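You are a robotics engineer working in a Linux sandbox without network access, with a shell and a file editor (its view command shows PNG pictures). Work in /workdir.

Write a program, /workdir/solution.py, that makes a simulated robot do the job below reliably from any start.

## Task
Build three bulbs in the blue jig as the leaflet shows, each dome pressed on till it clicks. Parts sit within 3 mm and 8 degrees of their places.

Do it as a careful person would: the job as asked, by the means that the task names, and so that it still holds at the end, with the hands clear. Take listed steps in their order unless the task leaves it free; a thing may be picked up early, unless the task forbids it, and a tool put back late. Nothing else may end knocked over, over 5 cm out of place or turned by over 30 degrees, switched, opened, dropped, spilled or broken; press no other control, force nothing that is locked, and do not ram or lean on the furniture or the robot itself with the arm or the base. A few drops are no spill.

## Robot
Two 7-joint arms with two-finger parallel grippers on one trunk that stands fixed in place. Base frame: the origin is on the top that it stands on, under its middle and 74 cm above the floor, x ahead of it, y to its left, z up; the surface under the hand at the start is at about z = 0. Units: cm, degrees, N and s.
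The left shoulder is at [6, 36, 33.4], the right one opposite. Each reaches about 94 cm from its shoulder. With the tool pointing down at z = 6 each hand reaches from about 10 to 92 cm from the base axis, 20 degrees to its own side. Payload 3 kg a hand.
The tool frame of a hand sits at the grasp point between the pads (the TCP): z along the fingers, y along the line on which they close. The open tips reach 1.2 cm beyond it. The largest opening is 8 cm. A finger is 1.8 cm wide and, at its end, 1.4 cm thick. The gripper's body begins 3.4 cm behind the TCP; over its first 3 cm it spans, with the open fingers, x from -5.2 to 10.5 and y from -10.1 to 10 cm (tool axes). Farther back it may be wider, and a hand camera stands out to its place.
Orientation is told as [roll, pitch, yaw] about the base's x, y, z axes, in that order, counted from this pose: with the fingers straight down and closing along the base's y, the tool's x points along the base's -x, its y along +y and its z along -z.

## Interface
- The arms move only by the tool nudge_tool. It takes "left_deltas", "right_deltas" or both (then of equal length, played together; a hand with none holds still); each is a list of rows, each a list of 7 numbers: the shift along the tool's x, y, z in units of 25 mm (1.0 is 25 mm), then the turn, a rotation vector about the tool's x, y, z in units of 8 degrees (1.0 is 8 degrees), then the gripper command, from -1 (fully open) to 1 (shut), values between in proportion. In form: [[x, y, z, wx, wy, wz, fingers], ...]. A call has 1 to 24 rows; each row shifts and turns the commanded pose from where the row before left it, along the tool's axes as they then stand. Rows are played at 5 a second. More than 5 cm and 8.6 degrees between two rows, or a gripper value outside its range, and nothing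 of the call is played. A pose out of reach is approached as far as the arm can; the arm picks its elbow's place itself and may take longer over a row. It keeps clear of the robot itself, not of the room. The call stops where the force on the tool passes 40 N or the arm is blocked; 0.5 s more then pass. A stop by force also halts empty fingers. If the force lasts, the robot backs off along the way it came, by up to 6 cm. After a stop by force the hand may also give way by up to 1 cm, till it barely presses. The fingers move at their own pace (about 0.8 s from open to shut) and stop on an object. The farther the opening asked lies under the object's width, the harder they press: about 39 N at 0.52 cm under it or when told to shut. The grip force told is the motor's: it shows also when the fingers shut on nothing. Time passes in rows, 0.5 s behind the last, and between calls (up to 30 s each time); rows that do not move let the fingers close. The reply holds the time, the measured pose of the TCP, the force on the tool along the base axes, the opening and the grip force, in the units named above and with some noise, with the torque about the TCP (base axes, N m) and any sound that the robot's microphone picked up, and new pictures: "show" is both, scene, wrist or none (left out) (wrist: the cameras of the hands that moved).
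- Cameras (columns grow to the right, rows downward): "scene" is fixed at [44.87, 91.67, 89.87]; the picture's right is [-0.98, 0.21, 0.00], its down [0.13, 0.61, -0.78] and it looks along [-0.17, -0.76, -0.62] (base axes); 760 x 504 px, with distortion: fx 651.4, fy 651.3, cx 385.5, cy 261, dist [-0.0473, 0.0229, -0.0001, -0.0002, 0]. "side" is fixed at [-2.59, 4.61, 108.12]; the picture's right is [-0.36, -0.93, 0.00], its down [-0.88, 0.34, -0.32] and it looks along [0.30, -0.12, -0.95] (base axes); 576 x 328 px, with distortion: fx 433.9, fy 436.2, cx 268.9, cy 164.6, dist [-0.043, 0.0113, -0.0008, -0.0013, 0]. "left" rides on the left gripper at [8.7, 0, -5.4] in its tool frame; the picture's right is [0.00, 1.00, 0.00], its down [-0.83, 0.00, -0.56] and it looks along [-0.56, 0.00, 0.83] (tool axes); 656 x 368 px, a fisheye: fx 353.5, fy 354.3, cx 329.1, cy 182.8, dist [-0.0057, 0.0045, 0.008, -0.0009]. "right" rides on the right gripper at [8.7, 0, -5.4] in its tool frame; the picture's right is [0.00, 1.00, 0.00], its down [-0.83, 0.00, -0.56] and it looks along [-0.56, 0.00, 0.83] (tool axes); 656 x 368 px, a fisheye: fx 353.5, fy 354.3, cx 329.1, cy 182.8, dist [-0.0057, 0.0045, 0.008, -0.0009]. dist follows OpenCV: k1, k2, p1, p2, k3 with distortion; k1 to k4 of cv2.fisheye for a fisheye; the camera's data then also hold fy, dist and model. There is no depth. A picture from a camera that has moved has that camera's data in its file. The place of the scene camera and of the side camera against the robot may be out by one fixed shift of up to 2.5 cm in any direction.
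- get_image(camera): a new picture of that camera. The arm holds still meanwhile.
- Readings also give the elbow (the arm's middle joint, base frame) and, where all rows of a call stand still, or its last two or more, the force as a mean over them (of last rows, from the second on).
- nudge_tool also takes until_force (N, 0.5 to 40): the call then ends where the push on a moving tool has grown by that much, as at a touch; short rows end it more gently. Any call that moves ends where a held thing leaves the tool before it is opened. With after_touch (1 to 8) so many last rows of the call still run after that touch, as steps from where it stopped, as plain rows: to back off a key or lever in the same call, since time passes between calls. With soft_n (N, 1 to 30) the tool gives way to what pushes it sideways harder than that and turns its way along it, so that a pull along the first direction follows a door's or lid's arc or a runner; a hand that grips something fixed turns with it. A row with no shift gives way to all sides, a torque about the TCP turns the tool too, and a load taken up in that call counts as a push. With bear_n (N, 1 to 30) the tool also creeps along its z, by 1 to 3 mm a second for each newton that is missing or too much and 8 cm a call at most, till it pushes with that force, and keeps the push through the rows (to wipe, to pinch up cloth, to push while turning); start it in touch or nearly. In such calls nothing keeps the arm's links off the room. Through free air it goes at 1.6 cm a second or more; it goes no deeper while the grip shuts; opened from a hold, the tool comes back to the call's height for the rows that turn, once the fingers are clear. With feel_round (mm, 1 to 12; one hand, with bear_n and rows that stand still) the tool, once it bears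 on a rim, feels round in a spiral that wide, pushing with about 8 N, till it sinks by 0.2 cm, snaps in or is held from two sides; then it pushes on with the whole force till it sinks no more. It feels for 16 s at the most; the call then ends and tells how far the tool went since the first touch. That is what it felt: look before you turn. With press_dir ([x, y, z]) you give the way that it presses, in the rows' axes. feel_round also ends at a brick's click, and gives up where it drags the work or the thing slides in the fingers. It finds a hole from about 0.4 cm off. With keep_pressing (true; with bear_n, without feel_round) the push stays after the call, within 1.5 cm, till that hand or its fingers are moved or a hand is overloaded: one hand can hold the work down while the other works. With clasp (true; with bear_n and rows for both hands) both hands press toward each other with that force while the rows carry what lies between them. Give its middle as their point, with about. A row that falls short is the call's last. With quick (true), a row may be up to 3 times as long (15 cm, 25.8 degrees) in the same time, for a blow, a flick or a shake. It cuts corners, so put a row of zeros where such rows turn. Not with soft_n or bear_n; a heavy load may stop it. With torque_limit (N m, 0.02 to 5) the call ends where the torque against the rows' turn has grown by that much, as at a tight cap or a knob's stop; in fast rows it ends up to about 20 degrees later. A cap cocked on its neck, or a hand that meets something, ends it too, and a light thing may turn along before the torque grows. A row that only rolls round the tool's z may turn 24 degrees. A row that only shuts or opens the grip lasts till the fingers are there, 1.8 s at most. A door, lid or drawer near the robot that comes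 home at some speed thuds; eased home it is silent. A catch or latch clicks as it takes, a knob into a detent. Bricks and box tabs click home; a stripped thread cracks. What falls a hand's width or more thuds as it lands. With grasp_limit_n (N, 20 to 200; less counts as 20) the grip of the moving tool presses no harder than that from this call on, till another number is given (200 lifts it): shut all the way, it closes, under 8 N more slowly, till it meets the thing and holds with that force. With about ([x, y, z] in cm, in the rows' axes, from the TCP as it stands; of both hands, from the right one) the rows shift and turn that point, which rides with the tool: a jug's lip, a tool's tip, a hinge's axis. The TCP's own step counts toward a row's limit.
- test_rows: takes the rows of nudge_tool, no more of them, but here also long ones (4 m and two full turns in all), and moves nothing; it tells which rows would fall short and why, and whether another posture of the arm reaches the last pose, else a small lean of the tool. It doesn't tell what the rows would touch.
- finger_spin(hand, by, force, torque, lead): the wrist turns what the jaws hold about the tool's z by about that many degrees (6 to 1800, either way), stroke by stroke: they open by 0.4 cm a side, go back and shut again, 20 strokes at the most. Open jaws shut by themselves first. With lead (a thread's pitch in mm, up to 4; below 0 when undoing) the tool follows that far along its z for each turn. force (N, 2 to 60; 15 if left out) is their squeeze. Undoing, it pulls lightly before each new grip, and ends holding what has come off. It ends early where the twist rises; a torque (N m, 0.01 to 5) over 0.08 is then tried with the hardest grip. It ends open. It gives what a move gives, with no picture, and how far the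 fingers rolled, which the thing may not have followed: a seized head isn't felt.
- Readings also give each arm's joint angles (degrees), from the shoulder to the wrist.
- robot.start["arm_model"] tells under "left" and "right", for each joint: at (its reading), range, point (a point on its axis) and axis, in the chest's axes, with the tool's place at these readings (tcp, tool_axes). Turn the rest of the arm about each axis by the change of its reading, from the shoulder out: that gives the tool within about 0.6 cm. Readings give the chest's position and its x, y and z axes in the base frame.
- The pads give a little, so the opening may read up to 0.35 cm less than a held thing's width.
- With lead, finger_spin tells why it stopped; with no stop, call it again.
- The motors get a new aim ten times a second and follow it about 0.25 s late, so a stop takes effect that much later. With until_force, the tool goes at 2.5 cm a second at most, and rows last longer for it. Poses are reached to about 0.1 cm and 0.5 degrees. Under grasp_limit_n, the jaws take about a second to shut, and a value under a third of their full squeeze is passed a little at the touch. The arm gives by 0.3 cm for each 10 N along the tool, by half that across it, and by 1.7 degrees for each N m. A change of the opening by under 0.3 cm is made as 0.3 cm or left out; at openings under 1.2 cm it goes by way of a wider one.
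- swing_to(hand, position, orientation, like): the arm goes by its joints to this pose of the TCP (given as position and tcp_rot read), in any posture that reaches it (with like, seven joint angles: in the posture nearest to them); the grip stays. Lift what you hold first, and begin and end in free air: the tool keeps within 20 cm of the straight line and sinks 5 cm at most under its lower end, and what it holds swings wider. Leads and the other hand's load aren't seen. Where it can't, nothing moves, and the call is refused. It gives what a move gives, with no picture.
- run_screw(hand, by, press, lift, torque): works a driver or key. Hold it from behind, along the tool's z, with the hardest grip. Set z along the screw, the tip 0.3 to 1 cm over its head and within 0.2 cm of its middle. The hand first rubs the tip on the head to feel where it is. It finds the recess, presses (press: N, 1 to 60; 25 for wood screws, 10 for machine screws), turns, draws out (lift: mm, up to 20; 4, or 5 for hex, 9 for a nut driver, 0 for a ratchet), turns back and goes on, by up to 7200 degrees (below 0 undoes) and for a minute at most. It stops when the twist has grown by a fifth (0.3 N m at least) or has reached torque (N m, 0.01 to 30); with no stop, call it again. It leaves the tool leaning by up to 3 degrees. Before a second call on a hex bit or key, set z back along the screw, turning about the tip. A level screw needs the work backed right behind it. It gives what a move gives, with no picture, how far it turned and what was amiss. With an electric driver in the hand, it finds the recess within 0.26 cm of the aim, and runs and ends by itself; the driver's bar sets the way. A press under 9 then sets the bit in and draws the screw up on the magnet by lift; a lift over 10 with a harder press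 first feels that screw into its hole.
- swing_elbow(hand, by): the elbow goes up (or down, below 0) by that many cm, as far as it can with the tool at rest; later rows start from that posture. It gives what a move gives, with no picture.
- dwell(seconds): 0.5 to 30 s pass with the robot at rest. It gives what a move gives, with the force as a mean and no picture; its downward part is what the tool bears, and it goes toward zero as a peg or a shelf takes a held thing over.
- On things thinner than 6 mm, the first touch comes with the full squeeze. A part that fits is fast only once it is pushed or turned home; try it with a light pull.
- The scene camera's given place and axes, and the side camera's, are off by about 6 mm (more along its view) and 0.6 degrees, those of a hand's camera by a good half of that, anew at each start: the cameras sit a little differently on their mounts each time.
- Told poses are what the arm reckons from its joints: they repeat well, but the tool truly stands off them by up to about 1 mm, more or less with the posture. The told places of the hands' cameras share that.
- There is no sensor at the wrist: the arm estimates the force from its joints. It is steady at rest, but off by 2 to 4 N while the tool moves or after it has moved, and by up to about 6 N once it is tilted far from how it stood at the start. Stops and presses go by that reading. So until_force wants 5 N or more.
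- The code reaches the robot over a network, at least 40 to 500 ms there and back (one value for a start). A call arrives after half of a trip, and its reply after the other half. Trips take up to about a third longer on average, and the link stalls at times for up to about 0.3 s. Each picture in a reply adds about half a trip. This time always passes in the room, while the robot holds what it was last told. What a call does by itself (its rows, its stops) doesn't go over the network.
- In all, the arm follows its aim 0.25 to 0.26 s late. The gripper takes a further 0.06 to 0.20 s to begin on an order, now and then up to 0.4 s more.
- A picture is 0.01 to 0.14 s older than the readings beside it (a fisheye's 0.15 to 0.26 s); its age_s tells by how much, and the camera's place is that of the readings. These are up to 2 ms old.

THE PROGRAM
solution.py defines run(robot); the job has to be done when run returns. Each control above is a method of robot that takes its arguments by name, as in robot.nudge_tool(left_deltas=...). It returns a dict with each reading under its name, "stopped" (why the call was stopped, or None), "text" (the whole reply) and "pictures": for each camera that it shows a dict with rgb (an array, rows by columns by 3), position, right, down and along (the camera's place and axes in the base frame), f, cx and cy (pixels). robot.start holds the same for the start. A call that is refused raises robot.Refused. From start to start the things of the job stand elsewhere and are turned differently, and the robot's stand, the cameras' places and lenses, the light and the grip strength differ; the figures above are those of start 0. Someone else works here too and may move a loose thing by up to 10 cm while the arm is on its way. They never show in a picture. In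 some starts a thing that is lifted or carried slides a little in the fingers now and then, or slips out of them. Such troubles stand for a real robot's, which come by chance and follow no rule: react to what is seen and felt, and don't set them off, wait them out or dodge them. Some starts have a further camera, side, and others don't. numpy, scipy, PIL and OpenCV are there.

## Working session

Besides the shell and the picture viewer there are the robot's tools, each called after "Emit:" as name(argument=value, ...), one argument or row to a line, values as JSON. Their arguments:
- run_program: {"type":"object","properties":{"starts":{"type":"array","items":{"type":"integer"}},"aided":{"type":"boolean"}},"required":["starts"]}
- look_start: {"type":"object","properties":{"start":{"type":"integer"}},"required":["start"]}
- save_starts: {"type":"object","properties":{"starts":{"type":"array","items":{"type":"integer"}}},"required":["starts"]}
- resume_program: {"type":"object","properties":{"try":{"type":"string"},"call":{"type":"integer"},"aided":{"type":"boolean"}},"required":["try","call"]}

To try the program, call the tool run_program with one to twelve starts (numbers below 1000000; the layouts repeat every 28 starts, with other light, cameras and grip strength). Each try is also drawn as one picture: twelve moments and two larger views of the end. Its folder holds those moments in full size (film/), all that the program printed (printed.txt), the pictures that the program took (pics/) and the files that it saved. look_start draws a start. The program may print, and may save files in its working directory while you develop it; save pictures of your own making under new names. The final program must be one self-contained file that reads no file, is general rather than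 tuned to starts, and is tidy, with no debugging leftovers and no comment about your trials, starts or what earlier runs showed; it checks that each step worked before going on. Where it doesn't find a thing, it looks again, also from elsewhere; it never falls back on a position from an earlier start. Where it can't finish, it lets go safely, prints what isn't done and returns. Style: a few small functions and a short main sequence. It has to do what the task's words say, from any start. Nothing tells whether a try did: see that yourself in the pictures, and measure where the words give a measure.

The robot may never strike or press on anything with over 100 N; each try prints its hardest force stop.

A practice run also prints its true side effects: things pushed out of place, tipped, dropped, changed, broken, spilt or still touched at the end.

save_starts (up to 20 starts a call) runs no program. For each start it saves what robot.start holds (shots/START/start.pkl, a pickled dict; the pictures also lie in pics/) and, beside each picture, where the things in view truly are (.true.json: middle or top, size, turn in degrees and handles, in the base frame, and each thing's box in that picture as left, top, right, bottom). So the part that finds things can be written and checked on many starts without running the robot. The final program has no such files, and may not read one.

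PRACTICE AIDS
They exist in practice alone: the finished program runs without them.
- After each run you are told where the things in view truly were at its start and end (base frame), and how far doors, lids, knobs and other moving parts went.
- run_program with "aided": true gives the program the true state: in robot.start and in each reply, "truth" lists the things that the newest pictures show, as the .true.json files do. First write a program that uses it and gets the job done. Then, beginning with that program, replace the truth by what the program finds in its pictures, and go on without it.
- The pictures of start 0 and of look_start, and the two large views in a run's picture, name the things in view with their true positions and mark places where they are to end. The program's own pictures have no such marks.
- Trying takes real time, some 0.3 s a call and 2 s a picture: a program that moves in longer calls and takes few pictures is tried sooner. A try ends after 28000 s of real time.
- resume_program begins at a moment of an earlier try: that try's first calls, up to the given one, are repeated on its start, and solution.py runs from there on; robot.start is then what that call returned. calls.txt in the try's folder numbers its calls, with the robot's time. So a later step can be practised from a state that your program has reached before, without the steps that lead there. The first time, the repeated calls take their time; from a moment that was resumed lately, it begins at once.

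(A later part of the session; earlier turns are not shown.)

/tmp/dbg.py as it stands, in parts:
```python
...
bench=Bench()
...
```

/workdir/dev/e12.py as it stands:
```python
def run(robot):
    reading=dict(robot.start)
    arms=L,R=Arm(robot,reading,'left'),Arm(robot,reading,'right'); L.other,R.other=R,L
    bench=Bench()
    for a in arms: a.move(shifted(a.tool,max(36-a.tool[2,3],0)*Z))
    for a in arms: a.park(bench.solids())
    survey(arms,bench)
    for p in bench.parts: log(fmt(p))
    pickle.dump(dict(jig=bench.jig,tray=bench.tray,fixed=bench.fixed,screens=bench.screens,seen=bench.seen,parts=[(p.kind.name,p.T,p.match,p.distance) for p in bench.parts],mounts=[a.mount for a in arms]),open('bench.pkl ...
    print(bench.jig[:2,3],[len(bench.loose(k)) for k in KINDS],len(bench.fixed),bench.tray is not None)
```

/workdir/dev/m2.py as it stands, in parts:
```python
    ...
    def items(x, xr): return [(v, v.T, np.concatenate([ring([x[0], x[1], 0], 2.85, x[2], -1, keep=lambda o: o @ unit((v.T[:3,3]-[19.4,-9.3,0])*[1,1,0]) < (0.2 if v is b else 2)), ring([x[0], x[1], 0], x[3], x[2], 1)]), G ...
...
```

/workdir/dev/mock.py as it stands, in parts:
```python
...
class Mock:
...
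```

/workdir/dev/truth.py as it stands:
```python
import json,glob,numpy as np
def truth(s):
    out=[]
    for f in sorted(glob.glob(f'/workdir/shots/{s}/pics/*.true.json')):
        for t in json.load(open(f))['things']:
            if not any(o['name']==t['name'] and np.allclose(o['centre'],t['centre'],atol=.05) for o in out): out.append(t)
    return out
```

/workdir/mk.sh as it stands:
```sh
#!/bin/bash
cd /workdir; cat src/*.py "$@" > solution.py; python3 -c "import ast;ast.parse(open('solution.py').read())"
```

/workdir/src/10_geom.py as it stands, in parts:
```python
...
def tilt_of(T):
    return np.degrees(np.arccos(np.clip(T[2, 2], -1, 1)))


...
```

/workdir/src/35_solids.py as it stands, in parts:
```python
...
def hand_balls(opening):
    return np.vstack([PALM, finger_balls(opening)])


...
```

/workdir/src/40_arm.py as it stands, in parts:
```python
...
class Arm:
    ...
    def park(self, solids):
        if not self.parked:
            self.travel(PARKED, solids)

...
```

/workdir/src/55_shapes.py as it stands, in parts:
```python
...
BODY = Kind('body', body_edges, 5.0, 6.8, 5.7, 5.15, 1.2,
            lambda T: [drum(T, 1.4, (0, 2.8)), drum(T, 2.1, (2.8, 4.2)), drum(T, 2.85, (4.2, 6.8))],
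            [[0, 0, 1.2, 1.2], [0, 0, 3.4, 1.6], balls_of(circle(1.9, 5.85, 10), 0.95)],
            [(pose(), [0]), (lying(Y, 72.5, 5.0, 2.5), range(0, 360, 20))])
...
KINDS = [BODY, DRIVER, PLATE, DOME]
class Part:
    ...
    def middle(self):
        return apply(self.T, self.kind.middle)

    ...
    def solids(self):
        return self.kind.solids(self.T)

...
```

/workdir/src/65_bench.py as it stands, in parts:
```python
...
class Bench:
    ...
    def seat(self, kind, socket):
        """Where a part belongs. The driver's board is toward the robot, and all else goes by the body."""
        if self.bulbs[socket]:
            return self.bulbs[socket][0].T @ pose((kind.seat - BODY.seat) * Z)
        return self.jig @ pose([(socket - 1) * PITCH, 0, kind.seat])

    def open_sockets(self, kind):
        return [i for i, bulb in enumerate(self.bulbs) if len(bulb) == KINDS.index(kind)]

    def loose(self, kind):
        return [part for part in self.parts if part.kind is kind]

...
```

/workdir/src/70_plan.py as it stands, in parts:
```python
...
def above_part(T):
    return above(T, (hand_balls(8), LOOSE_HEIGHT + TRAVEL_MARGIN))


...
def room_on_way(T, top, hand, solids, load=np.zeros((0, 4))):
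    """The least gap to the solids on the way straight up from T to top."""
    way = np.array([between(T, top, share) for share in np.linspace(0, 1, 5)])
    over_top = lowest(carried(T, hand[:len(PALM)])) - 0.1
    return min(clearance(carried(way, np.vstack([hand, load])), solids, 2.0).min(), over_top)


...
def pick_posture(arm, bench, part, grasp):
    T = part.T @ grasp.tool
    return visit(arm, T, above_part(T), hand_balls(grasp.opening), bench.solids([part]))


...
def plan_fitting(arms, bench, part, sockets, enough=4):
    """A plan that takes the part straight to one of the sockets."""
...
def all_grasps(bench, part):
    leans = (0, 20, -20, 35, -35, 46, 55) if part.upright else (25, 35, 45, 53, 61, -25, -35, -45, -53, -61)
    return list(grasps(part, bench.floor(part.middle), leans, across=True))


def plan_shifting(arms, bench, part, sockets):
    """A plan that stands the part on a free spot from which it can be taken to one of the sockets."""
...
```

View /workdir/start0/pics/000_scene.png

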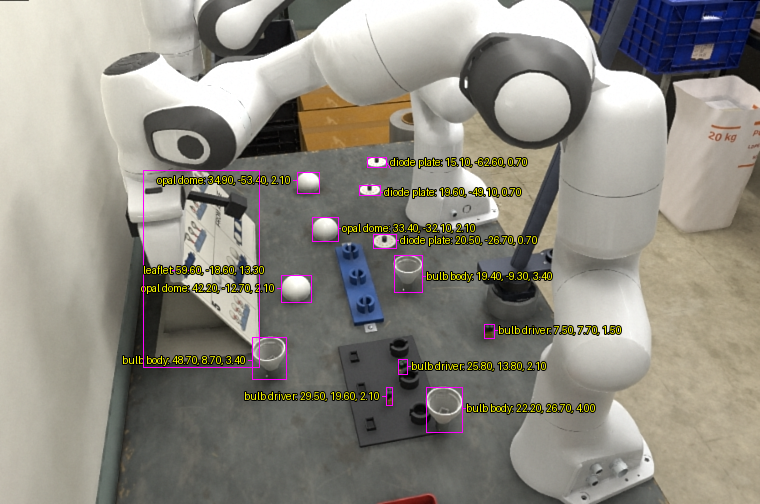

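```bash
cd /workdir && cat > dev/t_plan.py <<'EOF'
exec(open('/workdir/dev/lib.py').read()); exec(open('/workdir/dev/mock.py').read()); exec(open('/workdir/dev/truth.py').read())
KN={k.name:k for k in KINDS}
def load(s):
    f=sorted(glob.glob(f'/workdir/runs/*_start{s}/bench.pkl'))[-1]
    d=pickle.load(open(f,'rb')); b=Bench()
    for k in 'jig tray fixed screens seen'.split(): setattr(b,k,d[k])
    b.parts=[Part(KN[n],T,m,dd) for n,T,m,dd in d['parts']]
    m=Mock(s); reading=dict(m.start)
    arms=L,R=Arm(m,reading,'left'),Arm(m,reading,'right'); L.other,R.other=R,L
    for a in arms: a.park(Bench().solids())
    return arms,b,d
def desc(p): return '%s c%.1f s%s lean%.0f'%(p.arm.name[0],p.cost,p.socket if p.socket is not None else p.goal[:2,3].round(),np.degrees(np.arccos(-(p.part.T@p.grasp.tool)[2,2])))
if __name__=='__main__':
  for s in map(int,sys.argv[1:]):
    arms,b,d=load(s); out=[]
    for kind in KINDS:
        for part in sorted(b.loose(kind),key=lambda p:np.linalg.norm(p.middle-b.jig[:3,3])):
            t=time.process_time()
            p=plan_fitting(arms,b,part,b.open_sockets(kind)); txt=''
            if p is None:
                p=plan_shifting(arms,b,part,b.open_sockets(kind))
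                if p is None: out.append('%s%s FAIL %.0fs'%(kind.name,part.middle[:2].round(),time.process_time()-t)); b.parts.remove(part); k=b.open_sockets(kind)[0]; part.T=b.seat(kind,k); b.bulbs[k].append(part); continue
                txt='SHIFT%s '%part.middle[:2].round()+desc(p)+' -> '; part.T=p.goal
                p=plan_fitting(arms,b,part,b.open_sockets(kind))
            dt=time.process_time()-t
            out.append(kind.name[:2]+' '+txt+('%s%.0f'%(p.arm.name[0],p.cost))+(' %.0fs'%dt if dt>2 else ''))
            b.parts.remove(part); part.T=p.goal; b.bulbs[p.socket].append(part)
    print(s%28,b.jig[1,3].round(),' | '.join(out),flush=True)
EOF
export OMP_NUM_THREADS=1 OPENBLAS_NUM_THREADS=1; (timeout 560 python3 dev/t_plan.py 56 57 58 59 60 61 > /tmp/a.txt 2>&1 &  timeout 560 python3 dev/t_plan.py 62 63 64 65 66 67 > /tmp/b.txt 2>&1; wait); cat /tmp/a.txt /tmp/b.txt
```

```text
/workdir/src/70_plan.py:80: RuntimeWarning: invalid value encountered in arccos
  + np.degrees(np.arccos(-T[2, 2])) / 60)
0 -13.0 bo l1 | bo l1 | bo SHIFT[22. 27.] r c2.7 s[46. 13.] lean20 -> l1 2s | dr r1 | dr SHIFT[8. 7.] r c5.9 s[12. 13.] lean20 -> l3 | dr l4 | pl SHIFT[ 21. -27.] l c3.8 s[ 14. -13.] lean20 -> l2 3s | pl SHIFT[ 20. -49.] r c4.7 s[ 46. -63.] lean35 -> r3 | pl r7 | do l1 | do l2 | do r7
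1 -23.0 bo l2 | bo l1 | bo l5 | dr l1 | dr l2 | dr r7 | pl l2 | plate[ 19. -33.] FAIL 2s | pl r5 | do SHIFT[ 16. -23.] l c2.8 s[ 14. -13.] lean20 -> l2 5s | do r8 | do r6
2 7.0 bo SHIFT[13. 25.] r c4.1 s[14. 13.] lean35 -> r2 5s | bo l1 | bo l5 | dr r2 | dr l2 | dr SHIFT[42. 54.] l c3.3 s[ 38. -17.] lean0 -> r2 3s | pl l6 | pl SHIFT[12.  1.] r c3.1 s[14. 13.] lean20 -> l4 | plate[  2. -24.] FAIL 6s | do l1 | do l2 | do l5
3 -3.0 bo SHIFT[13.  0.] r c3.3 s[12. 13.] lean20 -> l4 | bo r2 | bo l1 | dr SHIFT[42.  8.] l c3.9 s[44.  1.] lean0 -> l1 | dr r1 | dr l6 | pl SHIFT[23.  4.] r c4.0 s[12. 13.] lean20 -> l6 | pl l2 | pl l2 | do l2 | do SHIFT[ 17. -23.] l c2.8 s[ 14. -13.] lean20 -> l3 4s | do r4
4 -13.0 bo l1 | bo l2 | bo l5 | driver[33. -5.] FAIL 0s | dr SHIFT[16.  4.] r c4.0 s[12. 13.] lean0 -> l3 | dr l4 | pl SHIFT[ 21. -39.] r c5.5 s[ 46. -49.] lean46 -> r1 4s | pl r6 | pl r4 | do l2 | do l3 | do r7
5 -18.0 bo l3 | bo r6 | body[33. 26.] FAIL 14s | dr SHIFT[31. -4.] l c3.3 s[46. 16.] lean0 -> l1 | dr l2 | dr SHIFT[19. 22.] r c2.6 s[46. 16.] lean20 -> r6 | plate[  5. -23.] FAIL 5s | pl r6 | plate[ 46. -53.] FAIL 10s | do l2 | do l2 | do r8
/workdir/src/70_plan.py:80: RuntimeWarning: invalid value encountered in arccos
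  + np.degrees(np.arccos(-T[2, 2])) / 60)
6 -43.0 bo r4 | bo l4 | bo SHIFT[ 13. -22.] l c3.0 s[ 12. -13.] lean20 -> r7 3s | dr SHIFT[ 35. -47.] r c1.6 s[ 46. -69.] lean55 -> r5 | dr SHIFT[ 35. -35.] r c3.5 s[ 46. -69.] lean20 -> r5 | dr r9 | pl r4 | pl r4 | pl r4 | do r7 | do r5 | do r5
7 7.0 bo l4 | bo r1 | bo SHIFT[15. 25.] r c4.2 s[14. 13.] lean35 -> l7 6s | dr SHIFT[37. 10.] l c3.0 s[ 16. -13.] lean20 -> l2 | dr l1 | dr SHIFT[43. 48.] l c2.2 s[46. 27.] lean0 -> r2 2s | pl SHIFT[12.  2.] r c3.2 s[14. 13.] lean20 -> l4 | pl l2 | pl r6 | do l3 | do l1 | do SHIFT[ 23. -38.] l c4.3 s[ 18. -15.] lean35 -> l5 4s
8 -43.0 bo r4 | bo r4 | bo l6 | dr SHIFT[ 17. -51.] r c5.7 s[ 32. -81.] lean35 -> r5 | driver[ 13. -27.] FAIL 1s | dr r5 | plate[ 22. -44.] FAIL 1s | pl SHIFT[  7. -53.] r c6.4 s[ 16. -87.] lean35 -> r4 3s | pl r7 | do r8 | do r5 | do r5
9 -13.0 bo l1 | bo l4 | bo l1 | dr r1 | dr r6 | dr SHIFT[26. 35.] r c4.3 s[12. 13.] lean20 -> l5 | pl l2 | pl SHIFT[ 26. -35.] r c3.7 s[ 46. -55.] lean35 -> r3 3s | pl r4 | do l2 | do SHIFT[ 10. -20.] l c3.1 s[ 14. -13.] lean20 -> l2 5s | do r6
10 -13.0 bo l2 | bo l4 | bo l1 | dr l3 | dr l3 | dr l4 | pl SHIFT[ 23. -19.] l c5.3 s[46. 19.] lean20 -> l1 2s | pl l3 | plate[ 16. -44.] FAIL 4s | do l1 | do SHIFT[  4. -21.] l c5.4 s[ 14. -13.] lean20 -> l3 5s | do r5
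11 -53.0 bo r3 | bo r4 | bo r7 | driver[ 16. -44.] FAIL 0s | dr SHIFT[ 38. -10.] r c4.3 s[46. -9.] lean29 -> r3 | dr r9 | pl SHIFT[ 17. -52.] r c6.9 s[ 32. -81.] lean20 -> r2 3s | pl SHIFT[  9. -56.] r c3.5 s[ 22. -85.] lean35 -> r4 2s | pl r4 | do r5 | do r5 | do r5
```

```bash
cd /workdir && cat > dev/t_why.py <<'EOF'
import sys; _a=sys.argv; sys.argv=['x']; exec(open('/workdir/dev/t_plan.py').read().split("if __name__")[0])
def why(s,xy,fill):
    arms,b,d=load(s)
    part=min(b.parts,key=lambda p:np.linalg.norm(p.middle[:2]-xy))
    if fill:
        b.parts=[p for p in b.parts if KINDS.index(p.kind)>=KINDS.index(part.kind)]
        if part.kind is not BODY:
            for k in range(3): b.bulbs[k].append(Part(BODY,b.seat(BODY,k)))
    print('==',s%28,'fill' if fill else 'now',part.kind.name,part.middle,'tilt',round(tilt_of(part.T)),'r',[round(np.linalg.norm((part.middle-a.base)[:2]),1) for a in arms],'jig',b.jig[:2,3],
      'near',[(p.kind.name,(p.middle[:2]-part.middle[:2]).round(1)) for p in b.parts if p is not part and np.linalg.norm(p.middle-part.middle)<14])
    for arm in arms:
        res={}
        for g in all_grasps(b,part):
            T=part.T@g.tool; room=room_on_way(T,above_part(T),hand_balls(g.opening),b.solids([part]))
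            lean=round(np.degrees(np.arcsin(-T[2,0])))
            r=res.setdefault(lean,[0,0,0,-9]); r[0]+=1; r[3]=max(r[3],round(room,2))
            if room>=0.35:
                r[1]+=1; r[2]+=pick_posture(arm,b,part,g)[0] is not None
        print('  ',arm.name,{k:tuple(float(x) for x in v[1:]) for k,v in res.items()})
for a in _a[1:]:
    s,x,y,f=map(int,a.split(',')); why(s,np.array([x,y]),f)
EOF
export OMP_NUM_THREADS=1 OPENBLAS_NUM_THREADS=1; python3 dev/t_why.py 57,19,-33,0 58,2,-24,1 60,33,-5,0 61,33,26,1 61,5,-23,1 61,46,-53,1 64,13,-27,0 64,22,-44,0 66,16,-44,1 67,16,-44,0 2>&1 | sed 's/\.0,/,/g; s/array//g'
```

```text
== 1 now plate [ 19.18 -32.52   0.15] tilt 0 r [np.float64(69.8), np.float64(13.6)] jig [ 29.26 -22.99] near [('dome', ([-3.7,  9.1]))]
   left {0: (24, 0, 2.0), -20: (20, 0, 2.0), 20: (12, 0, 2.0), -35: (14, 0, 2.0), 35: (0, 0, -0.1), -46: (5, 0, 1.04), -55: (0, 0, -0.06)}
   right {0: (24, 0, 2.0), -20: (20, 0, 2.0), 20: (12, 0, 2.0), -35: (14, 0, 2.0), 35: (0, 0, -0.1), -46: (5, 0, 1.04), -55: (0, 0, -0.06)}
== 2 fill plate [  2.32 -23.84   0.15] tilt 0 r [np.float64(60.0), np.float64(12.7)] jig [29.27  7.04] near []
   left {0: (24, 0, 2.0), -20: (24, 0, 2.0), 20: (24, 0, 2.0), -35: (24, 0, 2.0), 35: (0, 0, -0.1), -46: (24, 0, 1.04), -55: (0, 0, -0.06)}
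   right {0: (24, 0, 2.0), -20: (24, 0, 2.0), 20: (24, 0, 2.0), -35: (24, 0, 2.0), 35: (0, 0, -0.1), -46: (24, 0, 1.04), -55: (0, 0, -0.06)}
== 4 now driver [33.15 -5.04  1.5 ] tilt 0 r [np.float64(49.2), np.float64(41.2)] jig [ 29.22 -12.99] near [('body', ([6.3, 0.5]))]
   left {0: (2, 2, 0.61), -20: (1, 1, 0.37), 20: (1, 1, 0.37), -35: (0, 0, -0.02), 35: (0, 0, -0.02), -46: (0, 0, -0.23), -55: (0, 0, -0.31)}
   right {0: (2, 2, 0.61), -20: (1, 1, 0.37), 20: (1, 1, 0.37), -35: (0, 0, -0.02), 35: (0, 0, -0.02), -46: (0, 0, -0.23), -55: (0, 0, -0.31)}
== 5 fill body [33.03 26.33  4.97] tilt 0 r [np.float64(28.7), np.float64(67.9)] jig [ 24.2  -17.92] near []
   left {0: (24, 24, 2.0), -20: (24, 24, 2.0), 20: (24, 24, 2.0), -35: (24, 19, 2.0), 35: (24, 18, 2.0), -46: (24, 17, 2.0), -55: (24, 13, 2.0)}
   right {0: (24, 24, 2.0), -20: (24, 20, 2.0), 20: (24, 20, 2.0), -35: (24, 14, 2.0), 35: (24, 14, 2.0), -46: (24, 12, 2.0), -55: (24, 12, 2.0)}
== 5 fill plate [  5.31 -22.97   0.14] tilt 0 r [np.float64(59.0), np.float64(13.1)] jig [ 24.2  -17.92] near []
   left {0: (24, 0, 2.0), -20: (24, 0, 2.0), 20: (24, 0, 2.0), -35: (24, 0, 2.0), 35: (0, 0, -0.1), -46: (24, 0, 1.04), -55: (0, 0, -0.06)}
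   right {0: (24, 0, 2.0), -20: (24, 0, 2.0), 20: (24, 0, 2.0), -35: (24, 0, 2.0), 35: (0, 0, -0.1), -46: (24, 0, 1.04), -55: (0, 0, -0.06)}
== 5 fill plate [ 46.12 -52.81   0.14] tilt 0 r [np.float64(97.5), np.float64(43.5)] jig [ 24.2  -17.92] near [('plate', ([-9.6,  1.6]))]
   left {0: (24, 0, 2.0), -20: (24, 0, 2.0), 20: (24, 0, 2.0), -35: (24, 0, 2.0), 35: (0, 0, -0.1), -46: (24, 0, 1.04), -55: (0, 0, -0.06)}
   right {0: (24, 24, 2.0), -20: (24, 24, 2.0), 20: (24, 24, 2.0), -35: (24, 24, 2.0), 35: (0, 0, -0.1), -46: (24, 18, 1.04), -55: (0, 0, -0.06)}
== 8 now driver [ 13.26 -27.18   1.5 ] tilt 0 r [np.float64(63.6), np.float64(11.4)] jig [ 29.25 -43.02] near []
   left {0: (4, 0, 2.0), -20: (4, 0, 2.0), 20: (4, 0, 2.0), -35: (4, 0, 2.0), 35: (4, 0, 1.62), -46: (4, 0, 2.0), -55: (4, 0, 1.44)}
   right {0: (4, 0, 2.0), -20: (4, 0, 2.0), 20: (4, 0, 2.0), -35: (4, 0, 2.0), 35: (4, 0, 1.62), -46: (4, 0, 2.0), -55: (4, 0, 1.44)}
== 8 now plate [ 21.53 -44.26   0.15] tilt 0 r [np.float64(81.8), np.float64(17.6)] jig [ 29.25 -43.02] near [('driver', ([-5., -7.]))]
   left {0: (24, 0, 2.0), -20: (24, 0, 2.0), 20: (16, 0, 2.0), -35: (18, 0, 1.95), 35: (0, 0, -0.1), -46: (7, 0, 1.04), -55: (0, 0, -0.06)}
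   right {0: (24, 0, 2.0), -20: (24, 0, 2.0), 20: (16, 0, 2.0), -35: (18, 2, 1.95), 35: (0, 0, -0.1), -46: (7, 1, 1.04), -55: (0, 0, -0.06)}
== 10 fill plate [ 16.48 -43.85   0.15] tilt 0 r [np.float64(80.5), np.float64(13.1)] jig [ 29.2  -13.07] near []
   left {0: (24, 0, 2.0), -20: (24, 0, 2.0), 20: (24, 0, 2.0), -35: (24, 0, 2.0), 35: (0, 0, -0.1), -46: (24, 0, 1.04), -55: (0, 0, -0.06)}
   right {0: (24, 0, 2.0), -20: (24, 0, 2.0), 20: (24, 0, 2.0), -35: (24, 0, 2.0), 35: (0, 0, -0.1), -46: (24, 0, 1.04), -55: (0, 0, -0.06)}
== 11 now driver [ 15.73 -44.1    1.5 ] tilt 0 r [np.float64(80.7), np.float64(12.7)] jig [ 29.16 -53.01] near [('plate', ([ 1.5, -8.1])), ('plate', ([ -7.1, -11.7]))]
   left {0: (4, 0, 2.0), -20: (4, 0, 2.0), 20: (4, 0, 2.0), -35: (4, 0, 2.0), 35: (3, 0, 1.62), -46: (4, 0, 2.0), -55: (4, 0, 1.44)}
   right {0: (4, 0, 2.0), -20: (4, 0, 2.0), 20: (4, 0, 2.0), -35: (4, 0, 2.0), 35: (3, 0, 1.62), -46: (4, 0, 2.0), -55: (4, 1, 1.44)}
```

```bash
cd /workdir && ./mk.sh dev/e12.py dev/log.py && echo ok
```

```text
ok
```

Emit:
run_program(
  starts=[68,69,70,71,72,73,74,75],
  aided=true,
)

```text
start 68: the program ran to its end; ended at 98 s after 59 calls; force stops 0; side effects: none; picture: runs/013_start68/film.png
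truly, at the start (base frame, cm): bulb body middle [37.7, 6.5, 3.4], turned 11.0 degrees; bulb driver middle [8.7, 7.8, 1.5], turned -138.0 degrees; diode plate middle [29.5, -34.8, 0.7], turned 118.0 degrees; bulb body middle [50.0, 16.3, 3.4], turned 78.0 degrees; bulb driver middle [28.7, 10.9, 2.1], turned 135.0 degrees; diode plate middle [11.4, -47.6, 0.7], turned -59.0 degrees; bulb body middle [18.7, -10.8, 3.4], turned 22.0 degrees; bulb driver middle [23.3, -15.9, 0.8], turned 2.0 degrees; diode plate middle [19.2, -25.5, 0.7], turned 77.0 degrees; opal dome middle [30.8, -60.4, 2.1], turned -134.0 degrees; opal dome middle [36.7, -23.6, 2.1], turned 139.0 degrees; opal dome middle [27.7, -50.1, 2.1], turned -180.0 degrees; leaflet middle [54.7, -17.5, 13.3], turned -97.0 degrees
truly, at the end (base frame, cm): bulb body middle [37.7, 6.5, 3.4], turned 11.0 degrees; bulb driver middle [8.7, 7.8, 1.5], turned -138.0 degrees; diode plate middle [29.5, -34.8, 0.7], turned 118.0 degrees; bulb body middle [50.0, 16.3, 3.4], turned 78.0 degrees; bulb driver middle [28.7, 10.9, 2.1], turned 135.0 degrees; diode plate middle [11.4, -47.6, 0.7], turned -59.0 degrees; bulb body middle [18.7, -10.8, 3.4], turned 22.0 degrees; bulb driver middle [23.3, -15.9, 0.8], turned 2.0 degrees; diode plate middle [19.2, -25.5, 0.7], turned 77.0 degrees; opal dome middle [30.8, -60.4, 2.1], turned -134.0 degrees; opal dome middle [36.7, -23.6, 2.1], turned 139.0 degrees; opal dome middle [27.7, -50.1, 2.1], turned -180.0 degrees; scrap tray middle [32.2, 46.0, 1.5], turned -90.0 degrees
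[ 29.25 -13.04] [3, 3, 3, 3] 11 True

start 69: the program ran to its end; ended at 96 s after 60 calls; force stops 0; side effects: none; picture: runs/013_start69/film.png
truly, at the start (base frame, cm): bulb body middle [16.7, -25.8, 3.4], turned 142.0 degrees; bulb driver middle [45.1, -12.5, 1.5], turned 96.0 degrees; diode plate middle [42.1, -39.6, 0.7], turned 73.0 degrees; bulb body middle [23.0, -4.7, 4.0], turned -153.0 degrees; bulb driver middle [39.9, -8.9, 1.5], turned 46.0 degrees; diode plate middle [26.1, -72.4, 0.7], turned -161.0 degrees; bulb body middle [40.1, -16.9, 2.0], turned 61.0 degrees; bulb driver middle [42.4, -13.1, 1.5], turned 83.0 degrees; diode plate middle [36.7, -77.0, 0.7], turned -18.0 degrees; opal dome middle [39.6, -27.9, 2.1], turned -106.0 degrees; opal dome middle [19.9, -42.7, 2.1], turned 40.0 degrees; opal dome middle [34.8, -60.2, 2.1], turned 147.0 degrees; leaflet middle [59.3, -31.5, 13.3], turned -93.0 degrees; scrap tray middle [32.2, 21.0, 1.5], turned -90.0 degrees
truly, at the end (base frame, cm): bulb body middle [16.7, -25.8, 3.4], turned 142.0 degrees; bulb driver middle [45.1, -12.5, 1.5], turned 96.0 degrees; diode plate middle [42.1, -39.6, 0.7], turned 73.0 degrees; bulb body middle [23.0, -4.7, 4.0], turned -153.0 degrees; bulb driver middle [39.9, -8.9, 1.5], turned 46.0 degrees; diode plate middle [26.1, -72.4, 0.7], turned -161.0 degrees; bulb body middle [40.1, -16.9, 2.0], turned 61.0 degrees; bulb driver middle [42.4, -13.1, 1.5], turned 83.0 degrees; diode plate middle [36.7, -77.0, 0.7], turned -18.0 degrees; opal dome middle [39.6, -27.9, 2.1], turned -106.0 degrees; opal dome middle [19.9, -42.7, 2.1], turned 40.0 degrees; opal dome middle [34.8, -60.2, 2.1], turned 147.0 degrees; scrap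 tray middle [32.2, 21.0, 1.5], turned -90.0 degrees
[ 29.18 -37.95] [3, 3, 3, 3] 11 True

start 70: the program ran to its end; ended at 94 s after 60 calls; force stops 0; side effects: none; picture: runs/013_start70/film.png
truly, at the start (base frame, cm): bulb body middle [13.7, 10.5, 3.4], turned -155.0 degrees; bulb driver middle [35.2, 44.0, 1.5], turned -71.0 degrees; diode plate middle [11.7, 2.0, 0.7], turned -97.0 degrees; bulb body middle [26.7, 34.7, 4.0], turned 171.0 degrees; bulb driver middle [40.1, -8.0, 1.5], turned 145.0 degrees; diode plate middle [34.9, -20.9, 0.7], turned -27.0 degrees; bulb body middle [37.5, 17.6, 3.4], turned 179.0 degrees; bulb driver middle [39.9, -0.9, 1.5], turned -178.0 degrees; diode plate middle [16.0, -19.3, 0.7], turned 93.0 degrees; opal dome middle [7.4, -19.9, 2.1], turned -169.0 degrees; opal dome middle [9.9, -9.0, 2.1], turned -91.0 degrees; opal dome middle [33.4, -7.8, 2.1], turned 144.0 degrees; leaflet middle [54.2, 3.7, 13.3], turned -91.0 degrees; scrap tray middle [27.2, 61.0, 1.5], turned -90.0 degrees
truly, at the end (base frame, cm): bulb body middle [13.7, 10.5, 3.4], turned -155.0 degrees; bulb driver middle [35.2, 44.0, 1.5], turned -71.0 degrees; diode plate middle [11.7, 2.0, 0.7], turned -97.0 degrees; bulb body middle [26.7, 34.7, 4.0], turned 171.0 degrees; bulb driver middle [40.1, -8.0, 1.5], turned 145.0 degrees; diode plate middle [34.9, -20.9, 0.7], turned -27.0 degrees; bulb body middle [37.5, 17.6, 3.4], turned 179.0 degrees; bulb driver middle [39.9, -0.9, 1.5], turned -178.0 degrees; diode plate middle [16.0, -19.3, 0.7], turned 93.0 degrees; opal dome middle [7.4, -19.9, 2.1], turned -169.0 degrees; opal dome middle [9.9, -9.0, 2.1], turned -91.0 degrees; opal dome middle [33.4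, -7.8, 2.1], turned 144.0 degrees; scrap tray middle [27.2, 61.0, 1.5], turned -90.0 degrees
[24.25  2.02] [3, 3, 3, 3] 11 True

start 71: the program ran to its end; ended at 122 s after 60 calls; force stops 0; side effects: none; picture: runs/013_start71/film.png
truly, at the start (base frame, cm): bulb body middle [4.8, -22.1, 3.4], turned 52.0 degrees; bulb driver middle [30.3, -15.9, 2.1], turned 157.0 degrees; diode plate middle [22.2, -64.9, 0.7], turned 102.0 degrees; bulb body middle [40.7, -30.0, 3.4], turned -29.0 degrees; bulb driver middle [20.9, -30.8, 1.5], turned 111.0 degrees; diode plate middle [20.0, -81.8, 0.7], turned -143.0 degrees; bulb body middle [23.1, 3.6, 3.4], turned -117.0 degrees; bulb driver middle [31.6, -7.1, 2.1], turned 131.0 degrees; diode plate middle [47.6, -71.3, 0.7], turned -100.0 degrees; opal dome middle [31.0, -63.2, 2.1], turned 109.0 degrees; opal dome middle [4.2, -56.8, 2.1], turned 95.0 degrees; opal dome middle [47.8, -54.9, 2.1], turned -60.0 degrees; leaflet middle [58.9, -24.8, 13.3], turned -92.0 degrees
truly, at the end (base frame, cm): bulb body middle [4.8, -22.1, 3.4], turned 52.0 degrees; bulb driver middle [30.3, -15.9, 2.1], turned 157.0 degrees; diode plate middle [22.2, -64.9, 0.7], turned 102.0 degrees; bulb body middle [40.7, -30.0, 3.4], turned -29.0 degrees; bulb driver middle [20.9, -30.8, 1.5], turned 111.0 degrees; diode plate middle [20.0, -81.8, 0.7], turned -143.0 degrees; bulb body middle [23.1, 3.6, 3.4], turned -117.0 degrees; bulb driver middle [31.6, -7.1, 2.1], turned 131.0 degrees; diode plate middle [47.6, -71.3, 0.7], turned -100.0 degrees; opal dome middle [31.0, -63.2, 2.1], turned 109.0 degrees; opal dome middle [4.2, -56.8, 2.1], turned 95.0 degrees; opal dome middle [47.8, -54.9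, 2.1], turned -60.0 degrees; scrap tray middle [32.2, 21.0, 1.5], turned -90.0 degrees; leaflet middle [58.9, -24.8, 13.3], turned -92.0 degrees
[ 29.26 -37.95] [3, 3, 3, 3] 11 True

start 72: the program ran to its end; ended at 121 s after 59 calls; force stops 0; side effects: none; picture: runs/013_start72/film.png
truly, at the start (base frame, cm): bulb body middle [41.3, -26.1, 3.4], turned 100.0 degrees; bulb driver middle [53.1, -10.6, 1.5], turned -151.0 degrees; diode plate middle [24.5, -61.8, 0.7], turned 41.0 degrees; bulb body middle [3.7, -17.2, 3.4], turned -53.0 degrees; bulb driver middle [32.6, -16.2, 2.1], turned 172.0 degrees; diode plate middle [42.0, -44.6, 0.7], turned -86.0 degrees; bulb body middle [33.7, -36.8, 3.4], turned -28.0 degrees; bulb driver middle [17.4, -31.5, 1.5], turned -160.0 degrees; diode plate middle [23.1, -78.2, 0.7], turned 129.0 degrees; opal dome middle [42.8, -67.7, 2.1], turned 92.0 degrees; opal dome middle [20.7, -88.8, 2.1], turned 65.0 degrees; opal dome middle [9.7, -54.3, 2.1], turned -133.0 degrees; leaflet middle [59.3, -41.7, 13.3], turned -85.0 degrees
truly, at the end (base frame, cm): bulb body middle [41.3, -26.1, 3.4], turned 100.0 degrees; bulb driver middle [53.1, -10.6, 1.5], turned -151.0 degrees; diode plate middle [24.5, -61.8, 0.7], turned 41.0 degrees; bulb body middle [3.7, -17.2, 3.4], turned -53.0 degrees; bulb driver middle [32.6, -16.2, 2.1], turned 172.0 degrees; diode plate middle [42.0, -44.6, 0.7], turned -86.0 degrees; bulb body middle [33.7, -36.8, 3.4], turned -28.0 degrees; bulb driver middle [17.4, -31.5, 1.5], turned -160.0 degrees; diode plate middle [23.1, -78.2, 0.7], turned 129.0 degrees; opal dome middle [42.8, -67.7, 2.1], turned 92.0 degrees; opal dome middle [20.7, -88.8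, 2.1], turned 65.0 degrees; opal dome middle [9.7, -54.3, 2.1], turned -133.0 degrees; scrap tray middle [32.2, 16.0, 1.5], turned -90.0 degrees
[ 29.2  -42.97] [3, 3, 3, 3] 11 True

start 73: the program ran to its end; ended at 113 s after 59 calls; force stops 0; side effects: none; picture: runs/013_start73/film.png
truly, at the start (base frame, cm): bulb body middle [12.8, -1.1, 3.4], turned -117.0 degrees; bulb driver middle [16.7, 7.4, 1.5], turned 8.0 degrees; diode plate middle [12.6, -17.9, 0.7], turned 159.0 degrees; bulb body middle [34.3, 31.2, 2.0], turned 26.0 degrees; bulb driver middle [10.9, 14.1, 1.5], turned 10.0 degrees; diode plate middle [16.2, -9.8, 0.7], turned 167.0 degrees; bulb body middle [38.8, -2.3, 3.4], turned -133.0 degrees; bulb driver middle [13.4, 10.0, 1.5], turned -10.0 degrees; diode plate middle [19.0, -48.0, 0.7], turned -129.0 degrees; opal dome middle [39.0, -18.4, 2.1], turned -38.0 degrees; opal dome middle [38.8, -40.0, 2.1], turned 93.0 degrees; opal dome middle [52.2, -49.4, 2.1], turned 179.0 degrees; leaflet middle [61.5, -8.7, 13.3], turned -91.0 degrees
truly, at the end (base frame, cm): bulb body middle [12.8, -1.1, 3.4], turned -117.0 degrees; bulb driver middle [16.7, 7.4, 1.5], turned 8.0 degrees; diode plate middle [12.6, -17.9, 0.7], turned 159.0 degrees; bulb body middle [34.3, 31.2, 2.0], turned 26.0 degrees; bulb driver middle [10.9, 14.1, 1.5], turned 10.0 degrees; diode plate middle [16.2, -9.8, 0.7], turned 167.0 degrees; bulb body middle [38.8, -2.3, 3.4], turned -133.0 degrees; bulb driver middle [13.4, 10.0, 1.5], turned -10.0 degrees; diode plate middle [19.0, -48.0, 0.7], turned -129.0 degrees; opal dome middle [39.0, -18.4, 2.1], turned -38.0 degrees; opal dome middle [38.8, -40.0, 2.1], turned 93.0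 degrees; opal dome middle [52.2, -49.4, 2.1], turned 179.0 degrees; scrap tray middle [32.2, 46.0, 1.5], turned -90.0 degrees
[ 29.19 -12.98] [3, 3, 3, 3] 11 True

start 74: the program ran to its end; ended at 197 s after 82 calls; force stops 0; side effects: none; picture: runs/013_start74/film.png
truly, at the start (base frame, cm): bulb body middle [21.3, -25.4, 4.0], turned 171.0 degrees; bulb driver middle [28.5, -48.0, 1.5], turned 138.0 degrees; diode plate middle [35.4, -65.8, 0.7], turned 107.0 degrees; bulb body middle [36.6, -50.2, 3.4], turned 8.0 degrees; bulb driver middle [22.0, -32.3, 2.1], turned 19.0 degrees; diode plate middle [18.4, -88.4, 0.7], turned 113.0 degrees; bulb body middle [8.1, -61.0, 3.4], turned 117.0 degrees; bulb driver middle [29.8, -53.1, 1.5], turned 153.0 degrees; diode plate middle [33.7, -100.2, 0.7], turned -82.0 degrees; opal dome middle [15.9, -74.9, 2.1], turned 2.0 degrees; opal dome middle [27.2, -107.9, 2.1], turned 83.0 degrees; opal dome middle [5.2, -90.0, 2.1], turned -10.0 degrees; scrap tray middle [27.2, 1.0, 1.5], turned -90.0 degrees; leaflet middle [55.1, 28.0, 13.3], turned -90.0 degrees
truly, at the end (base frame, cm): bulb body middle [21.3, -25.4, 4.0], turned 171.0 degrees; bulb driver middle [28.5, -48.0, 1.5], turned 138.0 degrees; diode plate middle [35.4, -65.8, 0.7], turned 107.0 degrees; bulb body middle [36.6, -50.2, 3.4], turned 8.0 degrees; bulb driver middle [22.0, -32.3, 2.1], turned 19.0 degrees; diode plate middle [18.4, -88.4, 0.7], turned 113.0 degrees; bulb body middle [8.1, -61.0, 3.4], turned 117.0 degrees; bulb driver middle [29.8, -53.1, 1.5], turned 153.0 degrees; diode plate middle [33.7, -100.2, 0.7], turned -82.0 degrees; opal dome middle [15.9, -74.9, 2.1], turned 2.0 degrees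; opal dome middle [27.2, -107.9, 2.1], turned 83.0 degrees; opal dome middle [5.2, -90.0, 2.1], turned -10.0 degrees
[ 24.12 -57.83] [3, 3, 3, 3] 10 True

start 75: the program ran to its end; ended at 127 s after 66 calls; force stops 0; side effects: none; picture: runs/013_start75/film.png
truly, at the start (base frame, cm): bulb body middle [3.7, -15.8, 3.4], turned 148.0 degrees; bulb driver middle [33.0, 1.7, 1.5], turned -175.0 degrees; diode plate middle [48.4, -71.1, 0.7], turned 179.0 degrees; bulb body middle [9.8, -2.7, 3.4], turned -65.0 degrees; bulb driver middle [41.4, -15.3, 1.5], turned -84.0 degrees; diode plate middle [22.7, -61.0, 0.7], turned -131.0 degrees; bulb body middle [26.2, -28.3, 3.4], turned 116.0 degrees; bulb driver middle [43.5, -36.9, 1.5], turned -107.0 degrees; diode plate middle [20.5, -78.6, 0.7], turned 115.0 degrees; opal dome middle [41.9, -48.9, 2.1], turned 101.0 degrees; opal dome middle [36.5, -79.1, 2.1], turned 112.0 degrees; opal dome middle [35.8, -63.3, 2.1], turned 49.0 degrees; leaflet middle [58.2, -32.5, 13.3], turned -93.0 degrees
truly, at the end (base frame, cm): bulb body middle [3.7, -15.8, 3.4], turned 148.0 degrees; bulb driver middle [33.0, 1.7, 1.5], turned -175.0 degrees; diode plate middle [48.4, -71.1, 0.7], turned 179.0 degrees; bulb body middle [9.8, -2.7, 3.4], turned -65.0 degrees; bulb driver middle [41.4, -15.3, 1.5], turned -84.0 degrees; diode plate middle [22.7, -61.0, 0.7], turned -131.0 degrees; bulb body middle [26.2, -28.3, 3.4], turned 116.0 degrees; bulb driver middle [43.5, -36.9, 1.5], turned -107.0 degrees; diode plate middle [20.5, -78.6, 0.7], turned 115.0 degrees; opal dome middle [41.9, -48.9, 2.1], turned 101.0 degrees; opal dome middle [36.5, -79.1, 2.1], turned 112.0 degrees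; opal dome middle [35.8, -63.3, 2.1], turned 49.0 degrees; scrap tray middle [32.2, 16.0, 1.5], turned -90.0 degrees; leaflet middle [58.2, -32.5, 13.3], turned -93.0 degrees
[ 29.24 -43.04] [3, 3, 3, 3] 11 True
```

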